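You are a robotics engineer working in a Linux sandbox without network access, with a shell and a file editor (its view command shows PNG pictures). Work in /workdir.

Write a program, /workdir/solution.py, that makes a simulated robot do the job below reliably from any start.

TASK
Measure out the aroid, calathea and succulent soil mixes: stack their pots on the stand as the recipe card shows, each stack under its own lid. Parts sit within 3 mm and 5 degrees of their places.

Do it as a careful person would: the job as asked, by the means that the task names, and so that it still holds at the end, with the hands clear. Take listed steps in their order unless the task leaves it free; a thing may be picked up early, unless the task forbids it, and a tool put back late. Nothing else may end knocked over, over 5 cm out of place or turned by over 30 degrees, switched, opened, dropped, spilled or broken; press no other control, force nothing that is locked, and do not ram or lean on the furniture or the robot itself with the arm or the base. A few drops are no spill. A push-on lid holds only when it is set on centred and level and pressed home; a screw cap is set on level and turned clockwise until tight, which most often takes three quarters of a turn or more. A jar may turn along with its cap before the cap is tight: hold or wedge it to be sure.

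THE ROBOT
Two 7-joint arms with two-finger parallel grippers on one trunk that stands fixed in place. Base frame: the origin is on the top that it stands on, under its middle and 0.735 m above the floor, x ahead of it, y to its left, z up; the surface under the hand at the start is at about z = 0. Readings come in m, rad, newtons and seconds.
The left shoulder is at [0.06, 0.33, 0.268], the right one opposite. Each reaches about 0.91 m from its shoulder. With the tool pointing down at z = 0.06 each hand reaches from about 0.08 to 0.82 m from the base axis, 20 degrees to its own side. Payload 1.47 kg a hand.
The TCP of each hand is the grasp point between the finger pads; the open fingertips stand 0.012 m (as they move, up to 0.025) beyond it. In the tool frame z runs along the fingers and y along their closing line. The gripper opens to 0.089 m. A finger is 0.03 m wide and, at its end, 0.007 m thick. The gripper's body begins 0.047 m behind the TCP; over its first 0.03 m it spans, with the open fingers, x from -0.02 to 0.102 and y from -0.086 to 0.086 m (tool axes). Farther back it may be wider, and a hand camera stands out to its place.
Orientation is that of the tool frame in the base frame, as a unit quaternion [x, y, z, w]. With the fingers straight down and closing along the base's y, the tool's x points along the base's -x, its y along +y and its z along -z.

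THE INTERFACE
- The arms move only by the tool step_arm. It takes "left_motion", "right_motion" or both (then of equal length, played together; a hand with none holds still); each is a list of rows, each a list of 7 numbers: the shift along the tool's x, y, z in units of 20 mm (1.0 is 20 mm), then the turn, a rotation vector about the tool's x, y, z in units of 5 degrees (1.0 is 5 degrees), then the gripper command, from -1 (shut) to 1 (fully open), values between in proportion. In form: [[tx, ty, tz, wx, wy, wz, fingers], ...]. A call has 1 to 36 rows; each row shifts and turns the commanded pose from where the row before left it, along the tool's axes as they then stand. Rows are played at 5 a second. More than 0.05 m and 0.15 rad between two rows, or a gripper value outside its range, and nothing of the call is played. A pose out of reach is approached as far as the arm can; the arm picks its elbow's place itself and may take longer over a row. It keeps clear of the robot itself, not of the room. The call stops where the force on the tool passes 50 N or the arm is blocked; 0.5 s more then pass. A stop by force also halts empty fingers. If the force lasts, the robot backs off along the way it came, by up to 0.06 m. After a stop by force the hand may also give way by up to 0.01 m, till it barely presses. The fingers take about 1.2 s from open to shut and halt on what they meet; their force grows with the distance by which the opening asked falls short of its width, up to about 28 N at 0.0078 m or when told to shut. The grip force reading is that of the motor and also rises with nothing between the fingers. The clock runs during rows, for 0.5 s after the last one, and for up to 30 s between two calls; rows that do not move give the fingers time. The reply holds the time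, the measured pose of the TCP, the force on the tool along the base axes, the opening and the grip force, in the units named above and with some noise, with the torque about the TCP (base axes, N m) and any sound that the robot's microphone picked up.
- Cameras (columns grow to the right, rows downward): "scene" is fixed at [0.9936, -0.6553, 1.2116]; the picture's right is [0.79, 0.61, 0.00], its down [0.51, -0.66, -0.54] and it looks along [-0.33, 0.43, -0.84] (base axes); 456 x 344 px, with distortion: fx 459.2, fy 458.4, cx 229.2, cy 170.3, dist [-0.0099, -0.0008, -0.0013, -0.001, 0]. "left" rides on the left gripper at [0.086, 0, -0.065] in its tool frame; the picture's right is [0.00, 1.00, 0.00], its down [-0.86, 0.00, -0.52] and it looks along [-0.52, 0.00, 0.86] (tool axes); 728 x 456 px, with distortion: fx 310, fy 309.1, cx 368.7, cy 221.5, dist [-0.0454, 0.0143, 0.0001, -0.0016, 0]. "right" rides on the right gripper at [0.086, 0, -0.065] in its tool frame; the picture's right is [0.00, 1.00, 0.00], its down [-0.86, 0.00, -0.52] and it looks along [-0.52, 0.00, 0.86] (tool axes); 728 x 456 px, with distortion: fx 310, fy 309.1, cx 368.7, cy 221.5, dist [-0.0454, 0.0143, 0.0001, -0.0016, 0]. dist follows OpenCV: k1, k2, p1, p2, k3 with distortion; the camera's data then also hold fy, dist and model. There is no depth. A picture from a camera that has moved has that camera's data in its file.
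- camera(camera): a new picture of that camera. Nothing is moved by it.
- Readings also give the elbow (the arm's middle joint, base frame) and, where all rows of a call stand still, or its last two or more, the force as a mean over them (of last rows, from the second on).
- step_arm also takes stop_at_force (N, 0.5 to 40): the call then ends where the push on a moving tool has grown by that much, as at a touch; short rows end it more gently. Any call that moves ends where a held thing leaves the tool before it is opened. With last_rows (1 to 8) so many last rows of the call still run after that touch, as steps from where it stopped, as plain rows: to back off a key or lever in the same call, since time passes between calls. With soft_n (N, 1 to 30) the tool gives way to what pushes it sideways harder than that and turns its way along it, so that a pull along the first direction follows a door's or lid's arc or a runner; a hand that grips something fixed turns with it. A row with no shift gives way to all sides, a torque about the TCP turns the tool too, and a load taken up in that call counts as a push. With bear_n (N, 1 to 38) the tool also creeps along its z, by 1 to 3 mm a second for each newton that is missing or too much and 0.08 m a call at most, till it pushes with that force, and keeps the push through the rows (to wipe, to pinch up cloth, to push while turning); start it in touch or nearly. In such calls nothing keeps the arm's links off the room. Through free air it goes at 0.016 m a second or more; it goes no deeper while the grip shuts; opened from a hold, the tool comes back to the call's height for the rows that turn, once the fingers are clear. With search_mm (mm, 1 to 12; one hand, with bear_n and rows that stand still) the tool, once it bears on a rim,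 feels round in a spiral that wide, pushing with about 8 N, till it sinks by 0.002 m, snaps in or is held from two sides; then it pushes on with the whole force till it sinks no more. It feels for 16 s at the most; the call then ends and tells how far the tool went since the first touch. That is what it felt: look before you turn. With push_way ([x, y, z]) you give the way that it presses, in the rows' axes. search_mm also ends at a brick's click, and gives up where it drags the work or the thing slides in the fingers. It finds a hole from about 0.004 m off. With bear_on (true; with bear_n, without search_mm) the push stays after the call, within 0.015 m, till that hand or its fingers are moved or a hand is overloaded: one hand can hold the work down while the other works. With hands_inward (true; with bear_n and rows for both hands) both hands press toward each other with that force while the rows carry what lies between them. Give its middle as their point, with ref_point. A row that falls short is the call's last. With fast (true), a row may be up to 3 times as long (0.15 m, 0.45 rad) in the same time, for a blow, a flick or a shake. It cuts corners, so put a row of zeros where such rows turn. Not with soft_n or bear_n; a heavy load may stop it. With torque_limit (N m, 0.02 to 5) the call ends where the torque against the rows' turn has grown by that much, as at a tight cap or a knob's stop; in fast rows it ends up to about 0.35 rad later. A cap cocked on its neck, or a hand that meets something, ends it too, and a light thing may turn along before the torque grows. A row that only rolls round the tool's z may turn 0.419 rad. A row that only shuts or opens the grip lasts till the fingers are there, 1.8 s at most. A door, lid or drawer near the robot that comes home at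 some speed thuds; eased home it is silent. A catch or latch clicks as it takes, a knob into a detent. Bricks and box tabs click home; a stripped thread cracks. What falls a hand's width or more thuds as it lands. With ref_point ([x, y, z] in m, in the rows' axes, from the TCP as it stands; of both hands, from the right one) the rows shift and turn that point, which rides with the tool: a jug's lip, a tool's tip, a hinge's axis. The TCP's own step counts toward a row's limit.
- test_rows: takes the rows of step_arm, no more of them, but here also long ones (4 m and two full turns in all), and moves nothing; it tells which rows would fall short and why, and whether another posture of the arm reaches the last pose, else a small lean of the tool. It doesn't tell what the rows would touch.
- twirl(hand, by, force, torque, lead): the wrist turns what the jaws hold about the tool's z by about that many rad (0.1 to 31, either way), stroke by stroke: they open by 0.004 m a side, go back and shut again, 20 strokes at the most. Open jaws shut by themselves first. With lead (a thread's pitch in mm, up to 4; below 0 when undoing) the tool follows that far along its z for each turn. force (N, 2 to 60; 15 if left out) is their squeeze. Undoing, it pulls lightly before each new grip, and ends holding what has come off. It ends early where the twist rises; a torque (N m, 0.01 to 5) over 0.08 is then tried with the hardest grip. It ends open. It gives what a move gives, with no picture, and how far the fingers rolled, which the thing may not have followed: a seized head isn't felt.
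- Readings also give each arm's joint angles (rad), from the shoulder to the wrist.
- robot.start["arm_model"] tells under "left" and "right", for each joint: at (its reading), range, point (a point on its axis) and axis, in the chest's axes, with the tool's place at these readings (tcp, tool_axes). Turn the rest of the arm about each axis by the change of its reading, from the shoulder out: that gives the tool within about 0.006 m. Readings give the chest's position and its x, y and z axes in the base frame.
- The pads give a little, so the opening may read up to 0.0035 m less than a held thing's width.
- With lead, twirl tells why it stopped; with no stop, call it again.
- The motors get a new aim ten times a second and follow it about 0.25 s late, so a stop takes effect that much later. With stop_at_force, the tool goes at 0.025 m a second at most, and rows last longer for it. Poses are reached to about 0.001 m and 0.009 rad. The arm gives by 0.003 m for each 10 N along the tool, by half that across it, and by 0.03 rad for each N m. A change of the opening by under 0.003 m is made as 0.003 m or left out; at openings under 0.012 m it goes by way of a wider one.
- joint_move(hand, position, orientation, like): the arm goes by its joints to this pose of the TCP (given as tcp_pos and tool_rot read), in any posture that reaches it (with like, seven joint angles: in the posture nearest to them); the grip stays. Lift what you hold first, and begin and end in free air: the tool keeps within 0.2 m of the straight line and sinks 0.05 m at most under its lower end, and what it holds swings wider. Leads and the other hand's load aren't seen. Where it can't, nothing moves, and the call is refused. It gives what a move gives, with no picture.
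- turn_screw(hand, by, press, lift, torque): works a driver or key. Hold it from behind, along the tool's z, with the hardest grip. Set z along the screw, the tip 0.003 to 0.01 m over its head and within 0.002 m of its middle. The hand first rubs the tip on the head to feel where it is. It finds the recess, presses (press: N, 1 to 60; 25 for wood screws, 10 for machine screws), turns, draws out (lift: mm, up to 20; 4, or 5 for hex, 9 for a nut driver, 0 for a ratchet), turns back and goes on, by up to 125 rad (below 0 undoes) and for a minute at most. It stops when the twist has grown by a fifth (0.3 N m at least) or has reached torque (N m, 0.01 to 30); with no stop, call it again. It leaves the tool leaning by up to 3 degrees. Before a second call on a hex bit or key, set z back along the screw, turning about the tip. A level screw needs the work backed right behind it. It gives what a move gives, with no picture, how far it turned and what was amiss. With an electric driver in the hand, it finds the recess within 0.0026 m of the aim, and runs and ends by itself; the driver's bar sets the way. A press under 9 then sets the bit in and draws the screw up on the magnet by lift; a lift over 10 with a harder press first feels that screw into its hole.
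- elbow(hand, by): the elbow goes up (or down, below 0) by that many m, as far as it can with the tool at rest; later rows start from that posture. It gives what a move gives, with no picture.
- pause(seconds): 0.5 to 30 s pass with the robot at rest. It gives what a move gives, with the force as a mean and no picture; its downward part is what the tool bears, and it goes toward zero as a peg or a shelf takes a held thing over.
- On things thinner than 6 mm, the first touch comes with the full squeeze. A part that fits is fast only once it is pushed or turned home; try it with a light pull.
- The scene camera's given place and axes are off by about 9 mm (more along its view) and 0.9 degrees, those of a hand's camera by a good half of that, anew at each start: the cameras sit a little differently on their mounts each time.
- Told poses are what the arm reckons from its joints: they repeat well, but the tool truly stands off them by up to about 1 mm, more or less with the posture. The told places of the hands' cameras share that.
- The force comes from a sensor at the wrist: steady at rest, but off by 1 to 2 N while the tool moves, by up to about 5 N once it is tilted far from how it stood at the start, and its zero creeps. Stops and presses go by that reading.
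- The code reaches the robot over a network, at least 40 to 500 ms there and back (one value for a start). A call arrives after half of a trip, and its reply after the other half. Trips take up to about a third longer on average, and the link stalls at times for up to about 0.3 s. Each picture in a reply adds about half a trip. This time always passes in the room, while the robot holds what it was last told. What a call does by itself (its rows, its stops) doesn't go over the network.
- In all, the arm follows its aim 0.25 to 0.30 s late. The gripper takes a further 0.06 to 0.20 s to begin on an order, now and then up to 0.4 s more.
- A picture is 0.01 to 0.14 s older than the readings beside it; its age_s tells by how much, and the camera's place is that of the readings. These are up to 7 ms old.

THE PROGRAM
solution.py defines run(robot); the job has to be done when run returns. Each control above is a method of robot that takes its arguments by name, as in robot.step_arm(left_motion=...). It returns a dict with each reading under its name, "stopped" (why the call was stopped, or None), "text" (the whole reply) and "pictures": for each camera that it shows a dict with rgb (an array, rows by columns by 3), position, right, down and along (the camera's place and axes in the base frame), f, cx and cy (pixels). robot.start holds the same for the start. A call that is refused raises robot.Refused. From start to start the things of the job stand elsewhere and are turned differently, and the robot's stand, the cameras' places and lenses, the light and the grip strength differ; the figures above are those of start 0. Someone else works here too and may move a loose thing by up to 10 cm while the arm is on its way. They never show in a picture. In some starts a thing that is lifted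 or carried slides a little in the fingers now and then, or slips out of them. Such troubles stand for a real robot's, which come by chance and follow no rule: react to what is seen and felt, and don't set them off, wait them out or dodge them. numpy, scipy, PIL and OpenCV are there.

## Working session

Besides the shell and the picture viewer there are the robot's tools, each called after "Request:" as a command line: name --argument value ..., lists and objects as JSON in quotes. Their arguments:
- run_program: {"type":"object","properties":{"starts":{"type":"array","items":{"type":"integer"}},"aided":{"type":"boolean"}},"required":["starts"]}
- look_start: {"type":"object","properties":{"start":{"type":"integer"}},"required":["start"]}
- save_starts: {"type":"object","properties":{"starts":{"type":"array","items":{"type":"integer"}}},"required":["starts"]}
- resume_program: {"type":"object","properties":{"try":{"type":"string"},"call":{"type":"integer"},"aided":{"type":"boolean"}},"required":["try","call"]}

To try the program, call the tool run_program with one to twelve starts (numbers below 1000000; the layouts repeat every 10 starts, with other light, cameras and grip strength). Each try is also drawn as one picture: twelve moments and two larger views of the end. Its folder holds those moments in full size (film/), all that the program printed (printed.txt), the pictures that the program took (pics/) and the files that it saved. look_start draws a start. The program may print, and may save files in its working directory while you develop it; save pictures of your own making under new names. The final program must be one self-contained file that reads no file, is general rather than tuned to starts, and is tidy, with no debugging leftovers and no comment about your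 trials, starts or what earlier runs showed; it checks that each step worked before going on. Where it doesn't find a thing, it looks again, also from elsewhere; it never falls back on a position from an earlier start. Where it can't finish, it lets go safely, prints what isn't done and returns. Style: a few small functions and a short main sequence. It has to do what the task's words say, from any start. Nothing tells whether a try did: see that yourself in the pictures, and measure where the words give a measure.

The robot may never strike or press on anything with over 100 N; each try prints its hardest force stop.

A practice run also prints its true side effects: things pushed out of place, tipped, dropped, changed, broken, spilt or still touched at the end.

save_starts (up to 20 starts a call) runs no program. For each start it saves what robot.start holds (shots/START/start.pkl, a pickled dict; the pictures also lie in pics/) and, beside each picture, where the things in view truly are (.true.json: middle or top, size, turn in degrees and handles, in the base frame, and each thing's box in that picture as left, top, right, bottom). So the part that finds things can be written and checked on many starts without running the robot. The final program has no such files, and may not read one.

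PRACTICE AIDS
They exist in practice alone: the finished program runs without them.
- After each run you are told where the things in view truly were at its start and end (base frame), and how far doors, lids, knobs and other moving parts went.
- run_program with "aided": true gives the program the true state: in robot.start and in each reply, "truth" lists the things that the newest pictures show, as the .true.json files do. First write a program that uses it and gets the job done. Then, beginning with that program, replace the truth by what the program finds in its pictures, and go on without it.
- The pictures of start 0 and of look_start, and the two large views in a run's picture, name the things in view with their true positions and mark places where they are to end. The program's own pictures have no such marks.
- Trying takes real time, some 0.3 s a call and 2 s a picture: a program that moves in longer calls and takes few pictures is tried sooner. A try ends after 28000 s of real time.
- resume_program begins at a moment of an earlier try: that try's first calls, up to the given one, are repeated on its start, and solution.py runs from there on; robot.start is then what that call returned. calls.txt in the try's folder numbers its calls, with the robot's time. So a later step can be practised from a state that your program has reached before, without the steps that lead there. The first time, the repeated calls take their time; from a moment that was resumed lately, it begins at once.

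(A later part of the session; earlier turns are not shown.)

View /workdir/v/s0.png

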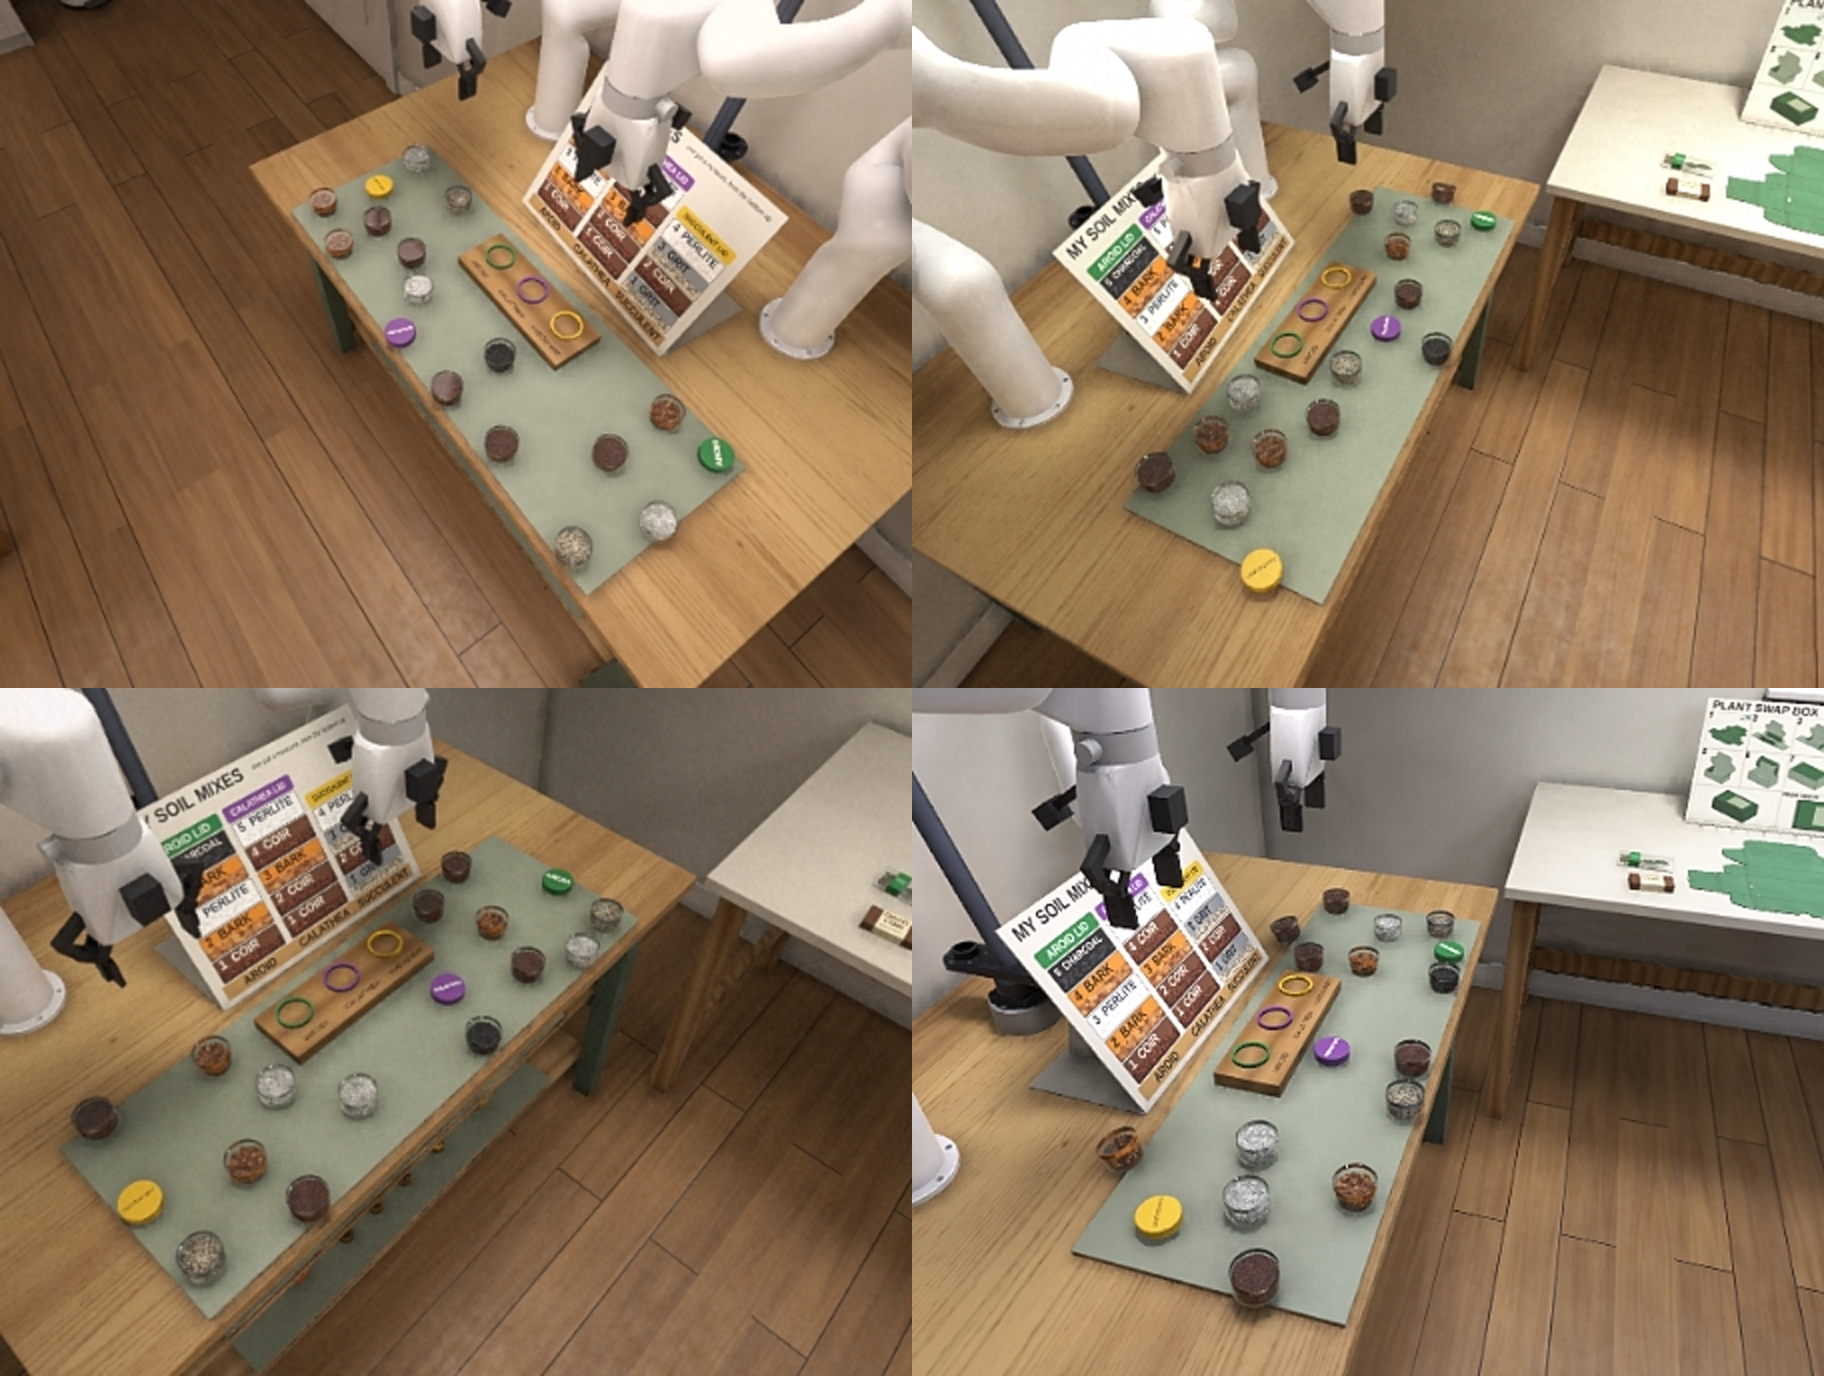

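View /workdir/v/s4.png

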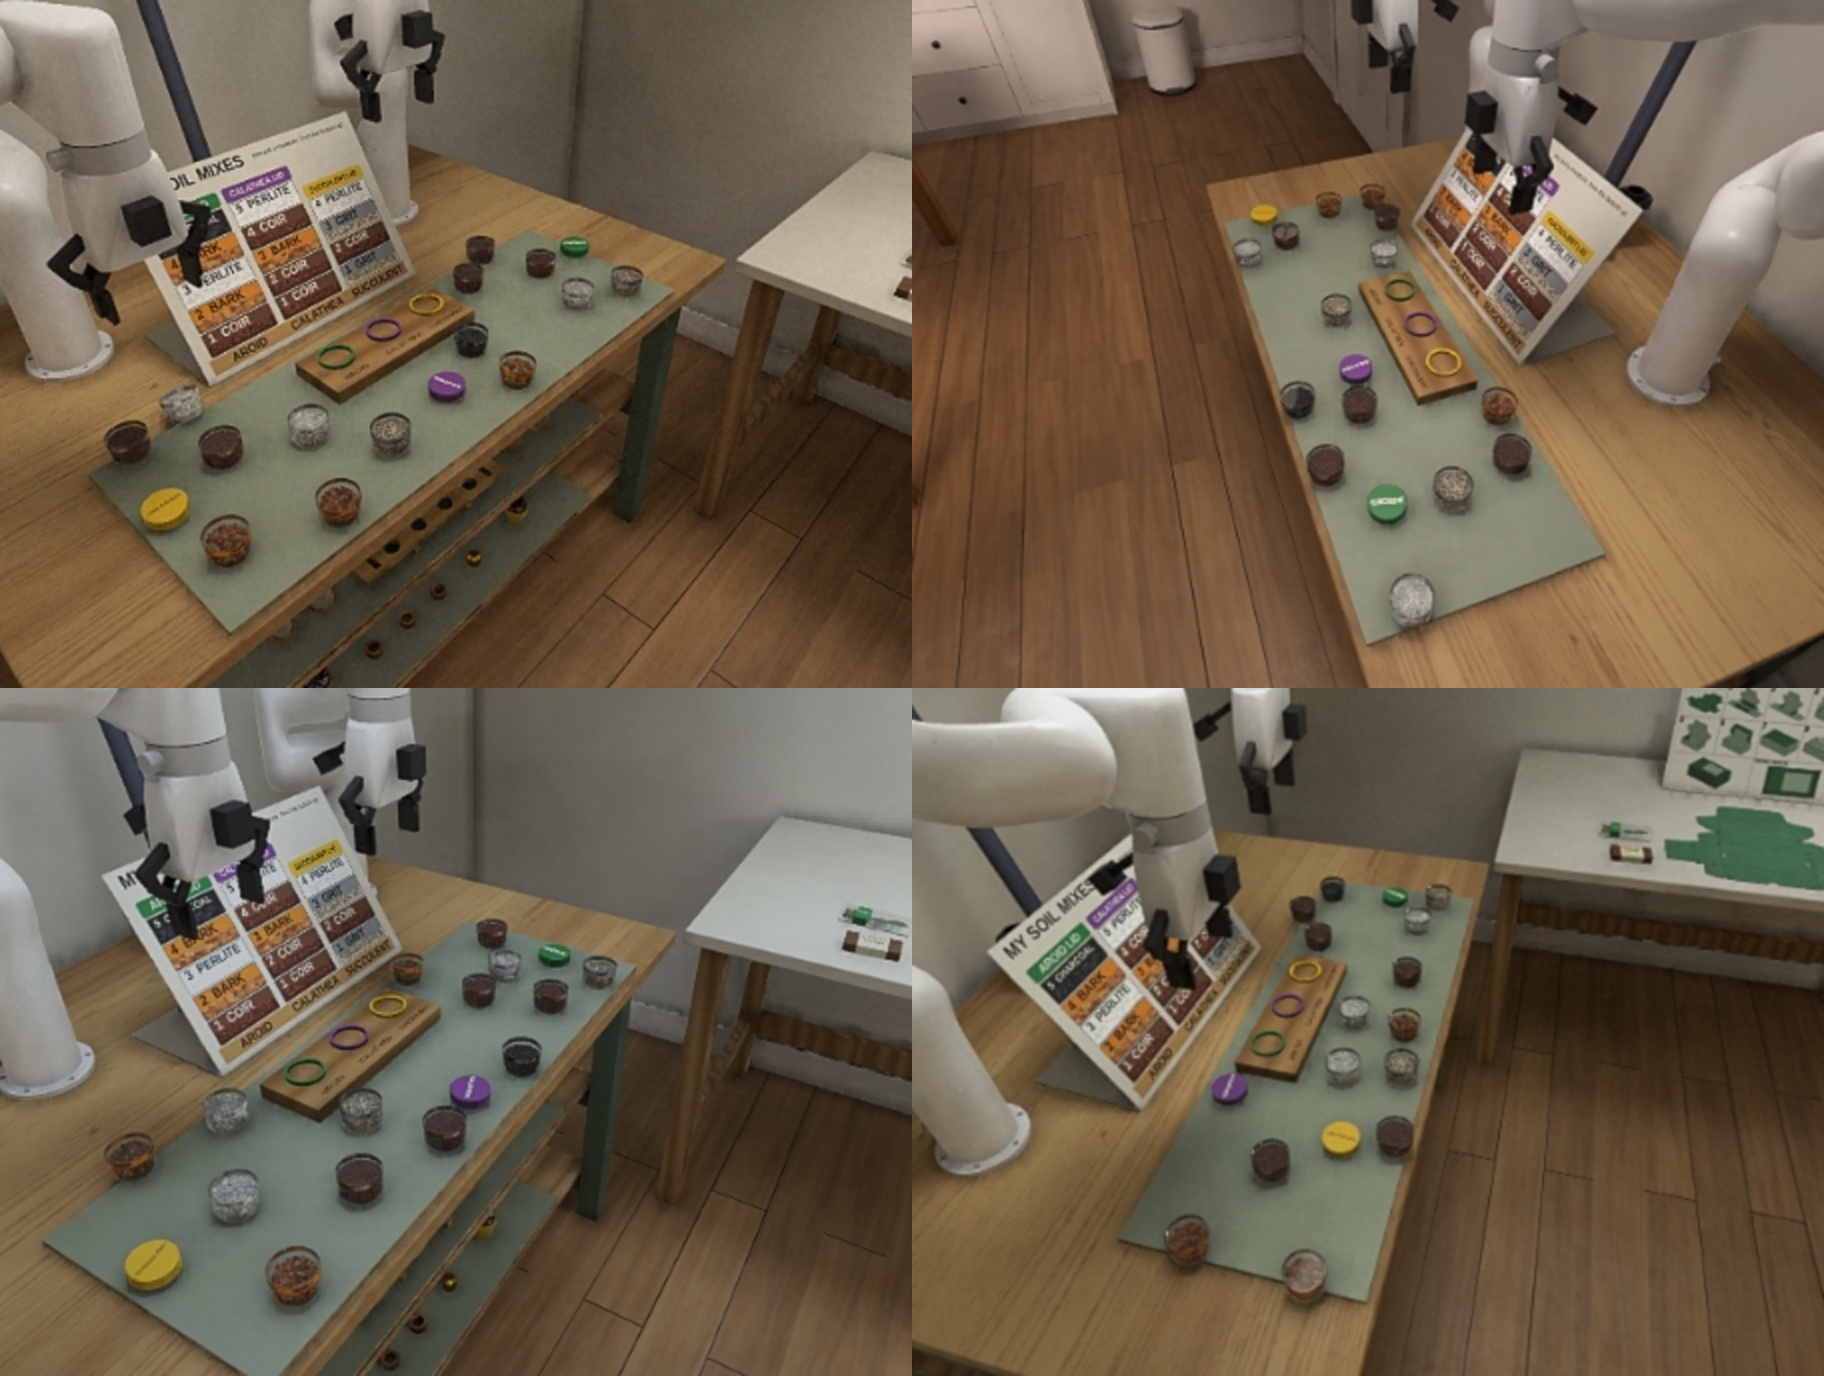

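View /workdir/v/s8.png

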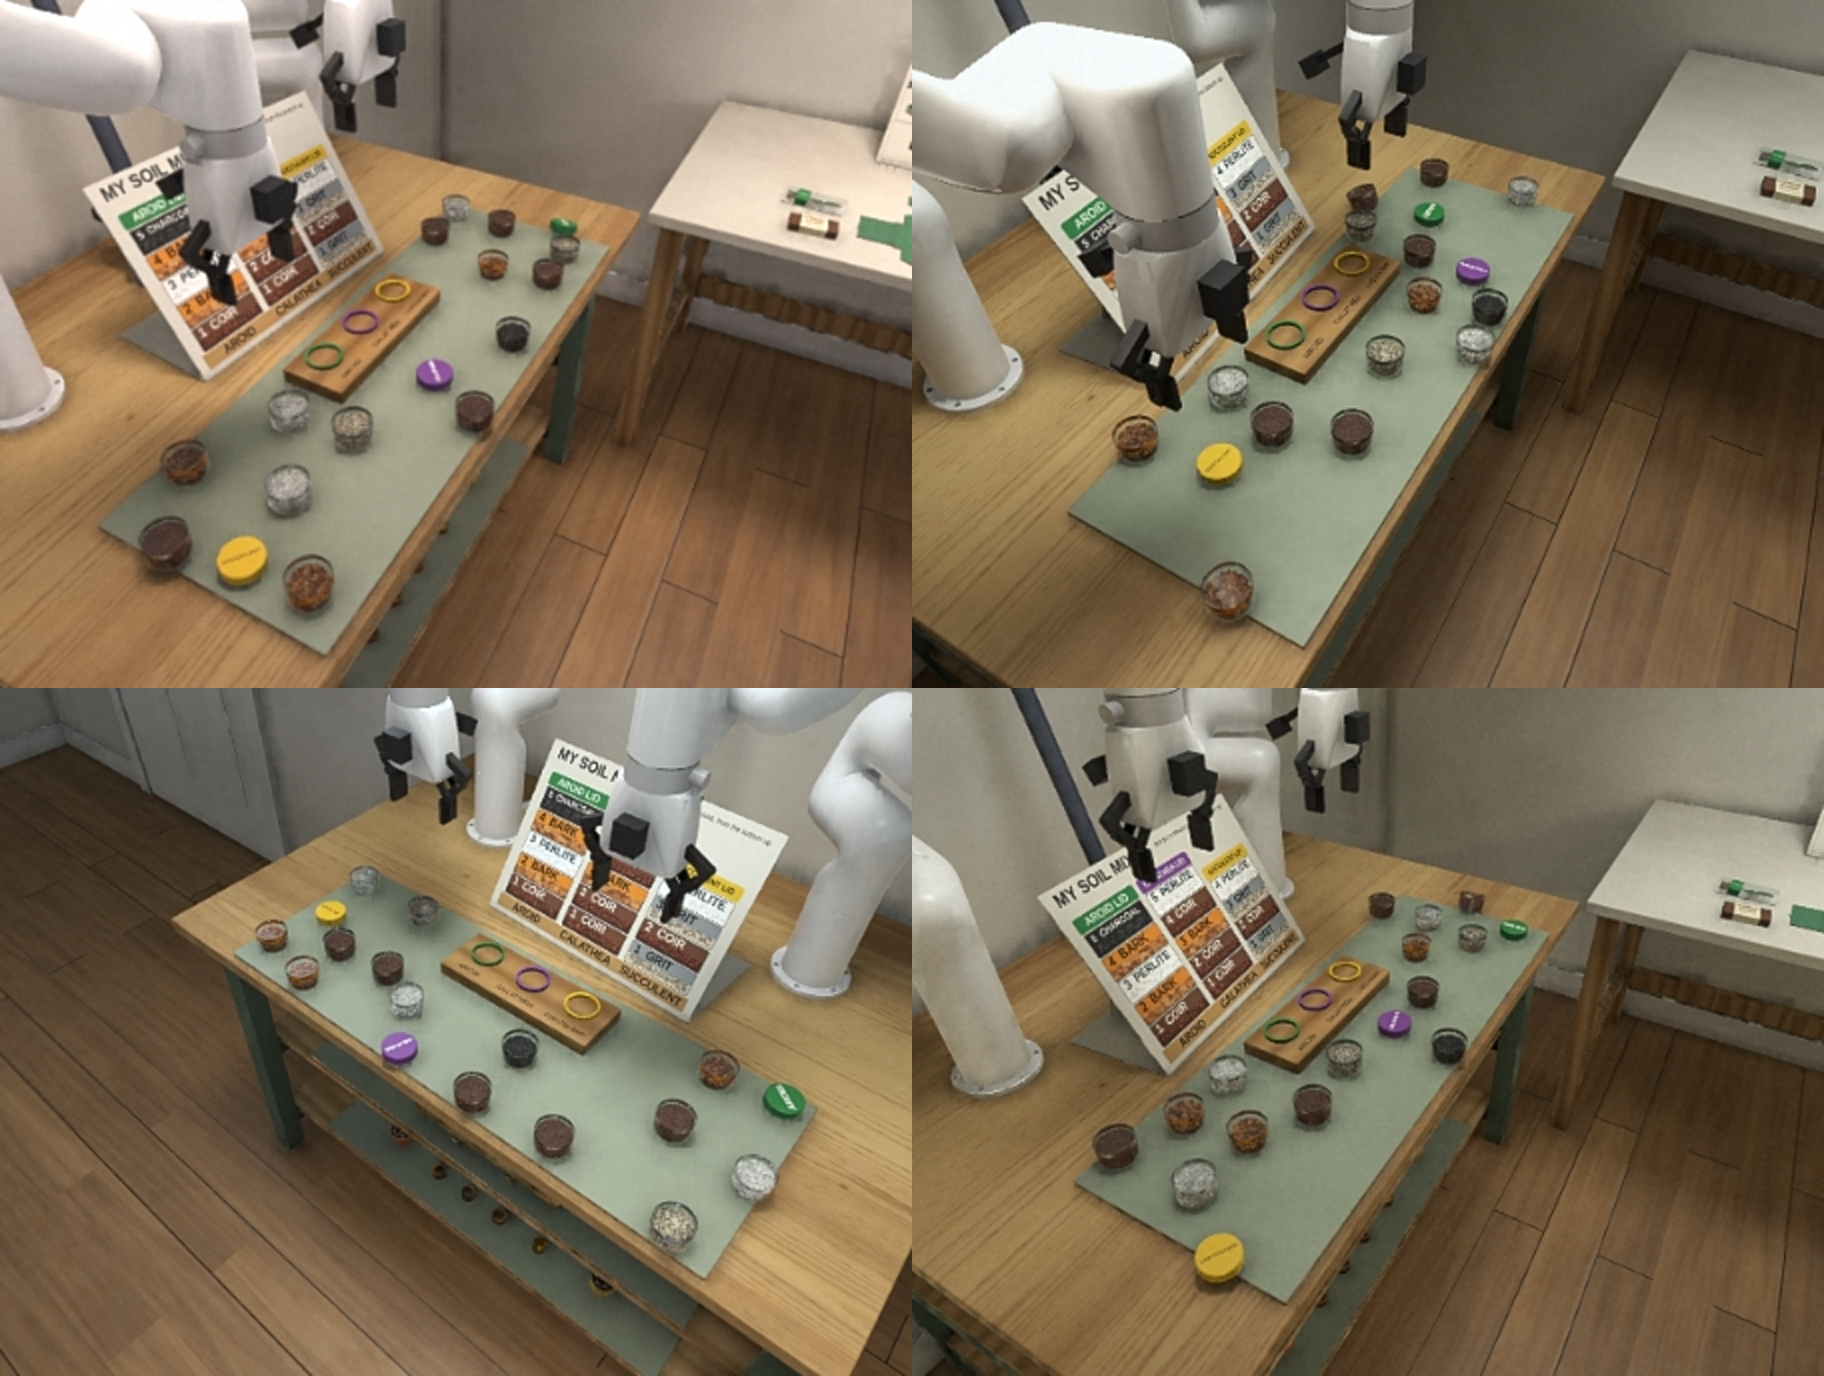

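```bash
cd /workdir; python3 - <<'E'
import json,glob,pickle,numpy as np
for s in range(10):
    th={}
    for c in ['scene','left','right']:
        for t in json.load(open(f'/workdir/shots/{s}/pics/000_{c}.true.json'))['things']:
            th[(t['name'],tuple(t['centre']))]=t
    P=np.array([t['centre'] for t in th.values()])
    D=np.linalg.norm(P[:,None,:2]-P[None,:,:2],axis=2)+np.eye(len(P))
    d=pickle.load(open(f'shots/{s}/start.pkl','rb'))
    print('start',s,'min d %.3f'%D.min(),P.min(0),P.max(0),d['left_tcp_pos'],d['right_tcp_pos'],d['left_tool_rot'],d['pictures']['scene']['position'])
    for k,t in sorted(th.items()):
        if t['tilt'] or t['foot_top_z'][0]!=0.009: print('  ',t['name'],t['centre'],t['size'],t['yaw'],t['tilt'],t['foot_top_z'])
for s in range(10,20):
    d=pickle.load(open(f'shots/{s}/start.pkl','rb'))
    p=d['pictures']['left']
    print(s,d['left_tcp_pos'],d['right_tcp_pos'],p['f'],p['cx'],p['cy'],p['dist'],p['rgb'].shape, d['pictures']['scene']['rgb'].shape,d['pictures']['right']['f'], d['chest position'])
E
cat > solution.py <<'E'
import numpy as np, time, pickle
from scipy.spatial.transform import Rotation as Rot

def down(yaw=0., pitch=0.):
    R0=np.array([[-1,0,0],[0,1,0],[0,0,-1.]])
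    return Rot.from_euler('z',yaw,degrees=True).as_matrix()@R0@Rot.from_euler('y',pitch,degrees=True).as_matrix()

class A:
    def __init__(s,robot):
        s.r=robot; s.last=robot.start
        s.p={h:np.array(robot.start[h+'_tcp_pos']) for h in ('left','right')}
        s.R={h:Rot.from_quat(robot.start[h+'_tool_rot']).as_matrix() for h in ('left','right')}
    def rows(s,h,p,R,g,step=0.04,ast=0.14):
        p0,R0=s.p[h],s.R[h]
        w=Rot.from_matrix(R0.T@R).as_rotvec()
        n=int(max(1,np.ceil(np.linalg.norm(p-p0)/step),np.ceil(np.linalg.norm(w)/ast)))
        out=[]
        for i in range(n):
            Ri=R0@Rot.from_rotvec(w*i/n).as_matrix()
            out.append(list(Ri.T@(p-p0)/n/0.02)+list(np.degrees(w/n)/5)+[g])
        s.p[h]=np.array(p);s.R[h]=R
        return out
    def go(s,h,p,R,g=1,**k):
        rows=s.rows(h,np.array(p),R,g)+[[0,0,0,0,0,0,g]]
        t=time.time()
        while rows:
            o=s.r.step_arm(**{h+'_motion':rows[:36]},**k); rows=rows[36:]
        print('go',h,p,'wall %.2f'%(time.time()-t),list(o['pictures'].keys()),o['stopped'])
        print(o['text'])
        return o

def run(robot):
    a=A(robot)
    o=a.go('right',[0.40,-0.30,0.30],down(0))
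    print(o.keys())
    t=time.time(); o=robot.camera(camera='right'); print('cam',time.time()-t,o.keys(),o['text'])
    a.go('right',[0.566,-0.177,0.10],down(0))
    robot.camera(camera='right')
    a.go('right',[0.60,-0.177,0.07],down(0,-30))
    robot.camera(camera='right')
    a.go('right',[0.45,-0.35,0.25],down(0))
    a.go('left',[0.40,0.0,0.12],down(0))
    robot.camera(camera='left')
    a.go('left',[0.45,0.05,0.25],down(0))
    print(robot.test_rows(left_motion=[[0,0,0,0,0,18,1],[0,0,0,0,0,18,1]])['text'])
    print(robot.test_rows(left_motion=[[0,0,0,0,0,-18,1],[0,0,0,0,0,-18,1]])['text'])
    a.go('left',[0.45,0.05,0.25],down(-90))
    robot.camera(camera='left')
    a.go('left',[0.42,0.0,0.25],down(-179))
    robot.camera(camera='left')
E
```

```text
start 0 min d 0.083 [ 0.32  -0.421  0.019] [0.636 0.446 0.027] [0.372, 0.1223, 0.3082] [0.3614, -0.2895, 0.3534] [0.0, 1.0, 0.0, 0.0] [ 0.9936 -0.6553  1.2116]
   coco coir pot [0.32, 0.289, 0.025] [0.052, 0.052, 0.036] 104.0 22 [-0.004, 0.054]
start 1 min d 0.080 [ 0.36  -0.384  0.019] [0.634 0.438 0.027] [0.378, 0.1019, 0.3314] [0.3892, -0.2504, 0.3062] [0.0, 1.0, -0.001, 0.001] [0.9055 0.492  0.9682]
start 2 min d 0.089 [ 0.335 -0.367  0.019] [0.635 0.464 0.027] [0.4338, 0.1619, 0.2985] [0.4213, -0.1924, 0.3103] [0.002, 1.0, 0.0, 0.001] [ 0.8285 -0.6334  0.8152]
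   coco coir pot [0.482, 0.464, 0.025] [0.052, 0.052, 0.036] 37.0 23 [-0.006, 0.056]
start 3 min d 0.092 [ 0.342 -0.386  0.019] [0.635 0.42  0.027] [0.4501, 0.1071, 0.275] [0.4041, -0.2269, 0.2904] [0.0, 1.0, 0.0, 0.0] [ 1.0214 -0.4283  0.893 ]
start 4 min d 0.087 [ 0.313 -0.361  0.019] [0.636 0.468 0.027] [0.4074, 0.2199, 0.3073] [0.3637, -0.1453, 0.3417] [0.0, 1.0, 0.0, 0.0] [ 0.7819 -0.7377  0.6903]
   coco coir pot [0.313, 0.341, 0.023] [0.052, 0.052, 0.036] 31.0 16 [-0.004, 0.05]
   orchid bark pot [0.315, -0.235, 0.024] [0.052, 0.052, 0.036] 139.0 18 [-0.005, 0.052]
start 5 min d 0.089 [ 0.318 -0.368  0.019] [0.617 0.442 0.027] [0.3802, 0.0934, 0.3614] [0.4173, -0.3114, 0.2666] [0.001, 1.0, 0.0, -0.001] [ 1.1238 -0.5593  0.6787]
   perlite pot [0.318, -0.281, 0.024] [0.052, 0.052, 0.036] -30.0 20 [-0.005, 0.053]
start 6 min d 0.080 [ 0.342 -0.279  0.019] [0.635 0.532 0.027] [0.3405, 0.1937, 0.3394] [0.3674, -0.1362, 0.352] [0.0, 1.0, 0.0, 0.0] [0.7425 0.7904 0.7885]
start 7 min d 0.086 [ 0.33  -0.43   0.019] [0.624 0.296 0.027] [0.3887, 0.0493, 0.2848] [0.3878, -0.2523, 0.3004] [0.0, 1.0, 0.0, 0.0] [ 1.0082 -0.7721  0.6639]
start 8 min d 0.088 [ 0.33  -0.421  0.019] [0.635 0.409 0.027] [0.3702, 0.1264, 0.354] [0.4098, -0.2149, 0.3181] [0.0, 1.0, 0.0, 0.0] [ 0.7464 -0.7466  0.7698]
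start 9 min d 0.088 [ 0.356 -0.412  0.016] [0.637 0.465 0.027] [0.3782, 0.0995, 0.3341] [0.4194, -0.1955, 0.2587] [0.001, 1.0, 0.0, 0.001] [ 0.9304 -0.6823  0.711 ]
   aroid lid [0.556, 0.465, 0.016] [0.053, 0.053, 0.02] -56.0 19 [-0.005, 0.038]
10 [0.455, 0.0861, 0.2686] [0.4998, -0.3352, 0.2615] 310.0 368.7 221.5 [-0.0454  0.0143  0.0001 -0.0016  0.    ] (456, 728, 3) (344, 456, 3) 310.0 [-0.0002, 0.0001, 0.2679]
11 [0.4313, 0.1673, 0.2892] [0.4234, -0.1871, 0.2764] 310.0 368.7 221.5 [-0.0454  0.0143  0.0001 -0.0016  0.    ] (456, 728, 3) (344, 456, 3) 310.0 [0.0002, 0.0002, 0.268]
12 [0.361, 0.1519, 0.3215] [0.3501, -0.1757, 0.3487] 310.0 368.7 221.5 [-0.0454  0.0143  0.0001 -0.0016  0.    ] (456, 728, 3) (344, 456, 3) 310.0 [-0.0001, -0.0, 0.2679]
13 [0.4611, 0.1843, 0.2656] [0.4128, -0.2094, 0.3202] 310.0 368.7 221.5 [-0.0454  0.0143  0.0001 -0.0016  0.    ] (456, 728, 3) (344, 456, 3) 310.0 [0.0, -0.0001, 0.268]
14 [0.3638, 0.1455, 0.3565] [0.3741, -0.1143, 0.3514] 310.0 368.7 221.5 [-0.0454  0.0143  0.0001 -0.0016  0.    ] (456, 728, 3) (344, 456, 3) 310.0 [0.0, 0.0002, 0.268]
15 [0.3841, 0.0752, 0.2924] [0.4024, -0.2283, 0.2846] 310.0 368.7 221.5 [-0.0454  0.0143  0.0001 -0.0016  0.    ] (456, 728, 3) (344, 456, 3) 310.0 [-0.0001, -0.0002, 0.268]
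16 [0.3503, 0.175, 0.348] [0.3677, -0.1344, 0.3368] 310.0 368.7 221.5 [-0.0454  0.0143  0.0001 -0.0016  0.    ] (456, 728, 3) (344, 456, 3) 310.0 [0.0001, -0.0002, 0.2681]
17 [0.3835, 0.0803, 0.3323] [0.3876, -0.2528, 0.3188] 310.0 368.7 221.5 [-0.0454  0.0143  0.0001 -0.0016  0.    ] (456, 728, 3) (344, 456, 3) 310.0 [-0.0001, -0.0001, 0.268]
18 [0.4488, 0.1114, 0.2686] [0.3949, -0.2412, 0.3022] 310.0 368.7 221.5 [-0.0454  0.0143  0.0001 -0.0016  0.    ] (456, 728, 3) (344, 456, 3) 310.0 [-0.0002, 0.0001, 0.2679]
19 [0.3647, 0.1422, 0.3138] [0.4031, -0.2279, 0.2978] 310.0 368.7 221.5 [-0.0454  0.0143  0.0001 -0.0016  0.    ] (456, 728, 3) (344, 456, 3) 310.0 [0.0002, -0.0, 0.2682]
```

Request:
run_program --starts '[0]' --aided true

```text
start 0: the program ran to its end; ended at 19 s after 16 calls; force stops 0; side effects: none; picture: runs/002_start0/film.png
truly, at the start (base frame, m): coco coir pot middle [0.566, -0.177, 0.027], turned -103.0 degrees; orchid bark pot middle [0.529, 0.101, 0.027], turned -161.0 degrees; perlite pot middle [0.556, 0.446, 0.027], turned -2.0 degrees; orchid bark pot middle [0.561, -0.421, 0.027], turned 147.0 degrees; charcoal pot middle [0.624, 0.124, 0.027], turned -23.0 degrees; aroid lid middle [0.438, 0.31, 0.019], turned -87.0 degrees; coco coir pot middle [0.474, -0.215, 0.027], turned -104.0 degrees; coco coir pot middle [0.392, 0.424, 0.027], turned -96.0 degrees; orchid bark pot middle [0.343, -0.315, 0.027], turned -92.0 degrees; coco coir pot middle [0.474, 0.196, 0.027], turned 177.0 degrees; perlite pot middle [0.636, 0.042, 0.027], turned -20.0 degrees; calathea lid middle [0.566, 0.201, 0.019], turned 178.0 degrees; grit pot middle [0.358, 0.212, 0.027], turned -92.0 degrees; coco coir pot middle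 [0.32, 0.289, 0.025], turned 104.0 degrees; grit pot middle [0.538, -0.039, 0.027], turned 153.0 degrees; perlite pot middle [0.388, -0.19, 0.027], turned -59.0 degrees
truly, at the end (base frame, m): coco coir pot middle [0.566, -0.177, 0.027], turned -103.0 degrees; orchid bark pot middle [0.529, 0.101, 0.027], turned -161.0 degrees; perlite pot middle [0.556, 0.446, 0.027], turned -2.0 degrees; orchid bark pot middle [0.561, -0.421, 0.027], turned 147.0 degrees; charcoal pot middle [0.624, 0.124, 0.027], turned -23.0 degrees; aroid lid middle [0.438, 0.31, 0.019], turned -87.0 degrees; coco coir pot middle [0.474, -0.215, 0.027], turned -104.0 degrees; coco coir pot middle [0.392, 0.424, 0.027], turned -96.0 degrees; orchid bark pot middle [0.343, -0.315, 0.027], turned -92.0 degrees; coco coir pot middle [0.474, 0.196, 0.027], turned 177.0 degrees; perlite pot middle [0.636, 0.042, 0.027], turned -20.0 degrees; calathea lid middle [0.566, 0.201, 0.019], turned 178.0 degrees; grit pot middle [0.358, 0.212, 0.027], turned -92.0 degrees; grit pot middle [0.538, -0.039, 0.027], turned 153.0 degrees; perlite pot middle [0.388, -0.19, 0.027], turned -59.0 degrees; succulent lid middle [0.449, -0.291, 0.019], turned 84.0 degrees
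 [-0.05, 0.0, 0.0]
right_opening: 0.0888
right_finger_force: 0.1
right_joint angles: [1.204, -0.639, -1.028, 2.234, -0.559, 1.316, -2.709]
right_elbow: [0.047, -0.4891, 0.5191]
left joints allow a turn about the tool's z of: [0.524, -5.585]
chest position: [-0.0001, 0.0, 0.2679]
chest axes: [[1.0, 0.0, 0.0], [0.0, 1.0, 0.0], [0.0, 0.0, 1.0]]
left hand would fall short: row 1, 2 (row 1: joint 7 at its end (1 is at the shoulder); short by 0.0 m and 0.14 rad; another posture of the arm reaches the last pose)
every row is in reach
go left [0.45, 0.05, 0.25] wall 2.25 [] None
time_s: 17.6
left_tcp_pos: [0.4503, 0.0501, 0.2501]
left_tool_rot: [0.656, 0.755, 0.001, 0.0]
left_force: [0.2, 0.2, 0.5]
left_wrist_torque: [-0.03, 0.02, -0.01]
left_opening: 0.0888
left_finger_force: 0.1
left_joint angles: [-0.295, 1.679, 2.274, 1.822, -1.499, 2.279, -3.06]
left_elbow: [0.3541, 0.377, 0.2701]
left hand out of reach, approached as far as the arm can: row 12 (row 12: joint 7 at its end (1 is at the shoulder); short by 0.0 m and 0.122 rad)
right_tcp_pos: [0.4495, -0.3489, 0.2502]
right_tool_rot: [0.0, 1.0, -0.001, 0.001]
right_force: [-0.1, 0.2, -0.1]
right_wrist_torque: [-0.02, -0.01, -0.01]
right_opening: 0.0888
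right_finger_force: 0.0
right_joint angles: [1.204, -0.639, -1.028, 2.234, -0.559, 1.316, -2.709]
right_elbow: [0.047, -0.4891, 0.5191]
left joints allow a turn about the tool's z of: [0.0, -6.109]
chest position: [-0.0001, 0.0, 0.2679]
chest axes: [[1.0, -0.0001, 0.0], [0.0001, 1.0, 0.0], [0.0, 0.0, 1.0]]
go left [0.42, 0.0, 0.25] wall 0.46 [] None
time_s: 18.6
left_tcp_pos: [0.4501, 0.0502, 0.2502]
left_tool_rot: [0.656, 0.755, -0.001, 0.0]
left_force: [0.0, 0.0, 0.0]
left_wrist_torque: [0.0, 0.0, 0.0]
left_opening: 0.0888
left_finger_force: 0.1
left_joint angles: [-0.297, 1.679, 2.274, 1.824, -1.497, 2.276, -3.06]
left_elbow: [0.3539, 0.378, 0.2701]
left hand out of reach, approached as far as the arm can: row 1 (row 1: joint 7 at its end (1 is at the shoulder); short by 0.005 m and 0.122 rad)
right_tcp_pos: [0.4494, -0.349, 0.2502]
right_tool_rot: [0.0, 1.0, -0.001, 0.001]
right_force: [0.0, 0.2, 0.0]
right_wrist_torque: [-0.03, -0.01, -0.01]
right_opening: 0.0888
right_finger_force: 0.0
right_joint angles: [1.203, -0.641, -1.028, 2.234, -0.559, 1.316, -2.709]
right_elbow: [0.047, -0.4891, 0.5191]
left joints allow a turn about the tool's z of: [0.0, -6.109]
chest position: [-0.0001, 0.0, 0.2679]
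chest axes: [[1.0, 0.0, 0.0], [0.0, 1.0, 0.0], [0.0, 0.0, 1.0]]
```

```bash
cd /workdir/runs/002_start0; ls . pics film; cat calls.txt; head -70 printed.txt | cut -c1-250; grep -E "^go|joint angles" printed.txt | cut -c1-150
```

```text
.:
calls.txt
film
film.png
pics
printed.txt
solution.py

film:
00_0s.png
01_0s.png
02_6s.png
03_6s.png
04_6s.png
05_12s.png
06_12s.png
07_18s.png
08_18s.png
09_18s.png
10_19s.png
11_19s.png

pics:
000_left.json
000_left.png
000_right.json
000_right.png
000_scene.json
000_scene.png
002_right.json
002_right.png
004_right.json
004_right.png
007_right.json
007_right.png
010_left.json
010_left.png
017_left.json
017_left.png
019_left.json
019_left.png
1 1.2 s step_arm
2 1.4 s camera
3 3.9 s step_arm
4 4.0 s camera
5 5.8 s step_arm
6 5.9 s camera
7 8.4 s step_arm
8 10.5 s step_arm
9 10.6 s camera
10 12.3 s step_arm
11 12.5 s test_rows
12 12.6 s test_rows
13 17.6 s step_arm
14 17.7 s camera
15 18.6 s step_arm
16 18.8 s camera
go right [0.4, -0.3, 0.3] wall 0.66 [] None
time_s: 1.2
left_tcp_pos: [0.3721, 0.1224, 0.3081]
left_tool_rot: [0.0, 1.0, 0.0, 0.0]
left_force: [-0.1, 0.0, 0.0]
left_wrist_torque: [0.0, -0.01, 0.0]
left_opening: 0.0888
left_finger_force: 0.1
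left_joint angles: [1.065, -0.389, -0.398, 2.162, -0.15, 1.342, -2.414]
left_elbow: [0.0458, 0.3979, 0.558]
right_tcp_pos: [0.3998, -0.2999, 0.2994]
right_tool_rot: [0.0, 1.0, 0.001, 0.0]
right_force: [0.1, 0.2, 0.0]
right_wrist_torque: [-0.02, 0.01, 0.0]
right_opening: 0.0888
right_finger_force: 0.1
right_joint angles: [1.293, -0.841, -0.838, 2.241, -0.586, 1.546, -2.47]
right_elbow: [0.044, -0.528, 0.49]
right joints allow a turn about the tool's z of: [6.283, -1.396]
chest position: [-0.0001, 0.0, 0.2679]
chest axes: [[1.0, 0.0, 0.0], [0.0, 1.0, 0.0], [0.0, 0.0, 1.0]]
dict_keys(['stopped', 'text', 'time_s', 'left_tcp_pos', 'left_tool_rot', 'left_force', 'left_wrist_torque', 'left_opening', 'left_finger_force', 'left_joint angles', 'left_elbow', 'right_tcp_pos', 'right_tool_rot', 'right_force', 'right_wrist_torque'
cam 0.6031045913696289 dict_keys(['stopped', 'text', 'taken', 'truth', 'pictures']) taken
go right [0.566, -0.177, 0.1] wall 1.28 [] None
time_s: 3.9
left_tcp_pos: [0.3721, 0.1224, 0.3081]
left_tool_rot: [0.0, 1.0, 0.0, 0.0]
left_force: [0.0, 0.1, 0.0]
left_wrist_torque: [-0.02, -0.01, 0.0]
left_opening: 0.0888
left_finger_force: 0.1
left_joint angles: [1.065, -0.389, -0.398, 2.162, -0.15, 1.342, -2.414]
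left_elbow: [0.0458, 0.3979, 0.558]
right_tcp_pos: [0.5655, -0.1768, 0.0997]
right_tool_rot: [0.001, 1.0, 0.0, 0.0]
right_force: [-0.1, 0.0, 0.0]
right_wrist_torque: [0.0, -0.02, -0.01]
right_opening: 0.0888
right_finger_force: 0.0
right_joint angles: [2.452, -0.705, -2.002, 1.93, -0.759, 1.023, -2.342]
right_elbow: [0.25, -0.4241, 0.4769]
right joints allow a turn about the tool's z of: [5.76, -0.873]
chest position: [-0.0001, 0.0, 0.2679]
chest axes: [[1.0, 0.0001, 0.0], [-0.0001, 1.0, 0.0], [0.0, 0.0, 1.0]]
go right [0.6, -0.177, 0.07] wall 0.87 [] None
time_s: 5.8
left_tcp_pos: [0.3721, 0.1224, 0.3081]
left_tool_rot: [0.0, 1.0, 0.0, 0.0]
left_force: [0.0, -0.1, 0.1]
left_wrist_torque: [0.01, 0.0, 0.0]
left_opening: 0.0888
left_finger_force: 0.0
left_joint angles: [1.065, -0.389, -0.396, 2.162, -0.15, 1.344, -2.414]
left_elbow: [0.0458, 0.3979, 0.558]
right_tcp_pos: [0.5998, -0.1769, 0.0697]
right_tool_rot: [0.002, 0.966, -0.002, 0.259]
right_force: [-0.1, 0.0, 0.0]
right_wrist_torque: [-0.01, -0.01, -0.01]
right_opening: 0.0888
right_finger_force: 0.1
right_joint angles: [2.573, -0.553, -2.292, 2.154, -1.518, 0.454, -1.672]
right_elbow: [0.2361, -0.3962, 0.499]
right joints allow a turn about the tool's z of: [4.712, -1.396]
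chest position: [-0.0001, 0.0, 0.2679]
chest axes: [[1.0, 0.0, 0.0], [0.0, 1.0, 0.0], [0.0, 0.0, 1.0]]
go right [0.45, -0.35, 0.25] wall 1.37 [] None
time_s: 8.4
left_tcp_pos: [0.372, 0.1222, 0.3081]
left_tool_rot: [0.0, 1.0, 0.0, 0.0]
left_force: [0.0, 0.1, 0.0]
go right [0.4, -0.3, 0.3] wall 0.66 [] None
left_joint angles: [1.065, -0.389, -0.398, 2.162, -0.15, 1.342, -2.414]
right_joint angles: [1.293, -0.841, -0.838, 2.241, -0.586, 1.546, -2.47]
dict_keys(['stopped', 'text', 'time_s', 'left_tcp_pos', 'left_tool_rot', 'left_force', 'left_wrist_torque', 'left_opening', 'left_finger_force', 'left
go right [0.566, -0.177, 0.1] wall 1.28 [] None
left_joint angles: [1.065, -0.389, -0.398, 2.162, -0.15, 1.342, -2.414]
right_joint angles: [2.452, -0.705, -2.002, 1.93, -0.759, 1.023, -2.342]
go right [0.6, -0.177, 0.07] wall 0.87 [] None
left_joint angles: [1.065, -0.389, -0.396, 2.162, -0.15, 1.344, -2.414]
right_joint angles: [2.573, -0.553, -2.292, 2.154, -1.518, 0.454, -1.672]
go right [0.45, -0.35, 0.25] wall 1.37 [] None
left_joint angles: [1.065, -0.389, -0.396, 2.162, -0.15, 1.344, -2.414]
right_joint angles: [1.203, -0.641, -1.028, 2.236, -0.56, 1.316, -2.709]
go left [0.4, 0.0, 0.12] wall 1.06 [] None
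left_joint angles: [1.11, 0.169, -0.346, 2.18, 0.079, 0.805, -2.429]
right_joint angles: [1.203, -0.641, -1.028, 2.234, -0.559, 1.316, -2.709]
go left [0.45, 0.05, 0.25] wall 0.83 [] None
left_joint angles: [1.007, 0.021, -0.389, 1.951, 0.009, 1.169, -2.527]
right_joint angles: [1.204, -0.639, -1.028, 2.234, -0.559, 1.316, -2.709]
go left [0.45, 0.05, 0.25] wall 2.25 [] None
left_joint angles: [-0.295, 1.679, 2.274, 1.822, -1.499, 2.279, -3.06]
right_joint angles: [1.204, -0.639, -1.028, 2.234, -0.559, 1.316, -2.709]
go left [0.42, 0.0, 0.25] wall 0.46 [] None
left_joint angles: [-0.297, 1.679, 2.274, 1.824, -1.497, 2.276, -3.06]
right_joint angles: [1.203, -0.641, -1.028, 2.234, -0.559, 1.316, -2.709]
```

View /workdir/runs/002_start0/film.png

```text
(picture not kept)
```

```bash
cd /workdir; python3 -c "
import cv2,numpy as np
d='runs/002_start0/pics/'
ims=[cv2.imread(d+n+'.png') for n in ['004_right','007_right','010_left','017_left']]
cv2.imwrite('v/a.png',cv2.resize(np.vstack([np.hstack(ims[:2]),np.hstack(ims[2:])]),None,fx=1.3,fy=1.3,interpolation=cv2.INTER_CUBIC))
"; cat runs/002_start0/pics/004_right.json
```

```text
{"position": [0.4788, -0.177, 0.1653], "right": [-0.0001, 1.0, -0.0006], "down": [0.8554, 0.0004, 0.518], "along": [0.518, -0.0005, -0.8554], "f": 310.0, "cx": 368.7, "cy": 221.5, "fy": 309.1, "dist": [-0.0454, 0.0143, 0.0001, -0.0016, 0], "model": "radial", "age_s": 0.109}
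```

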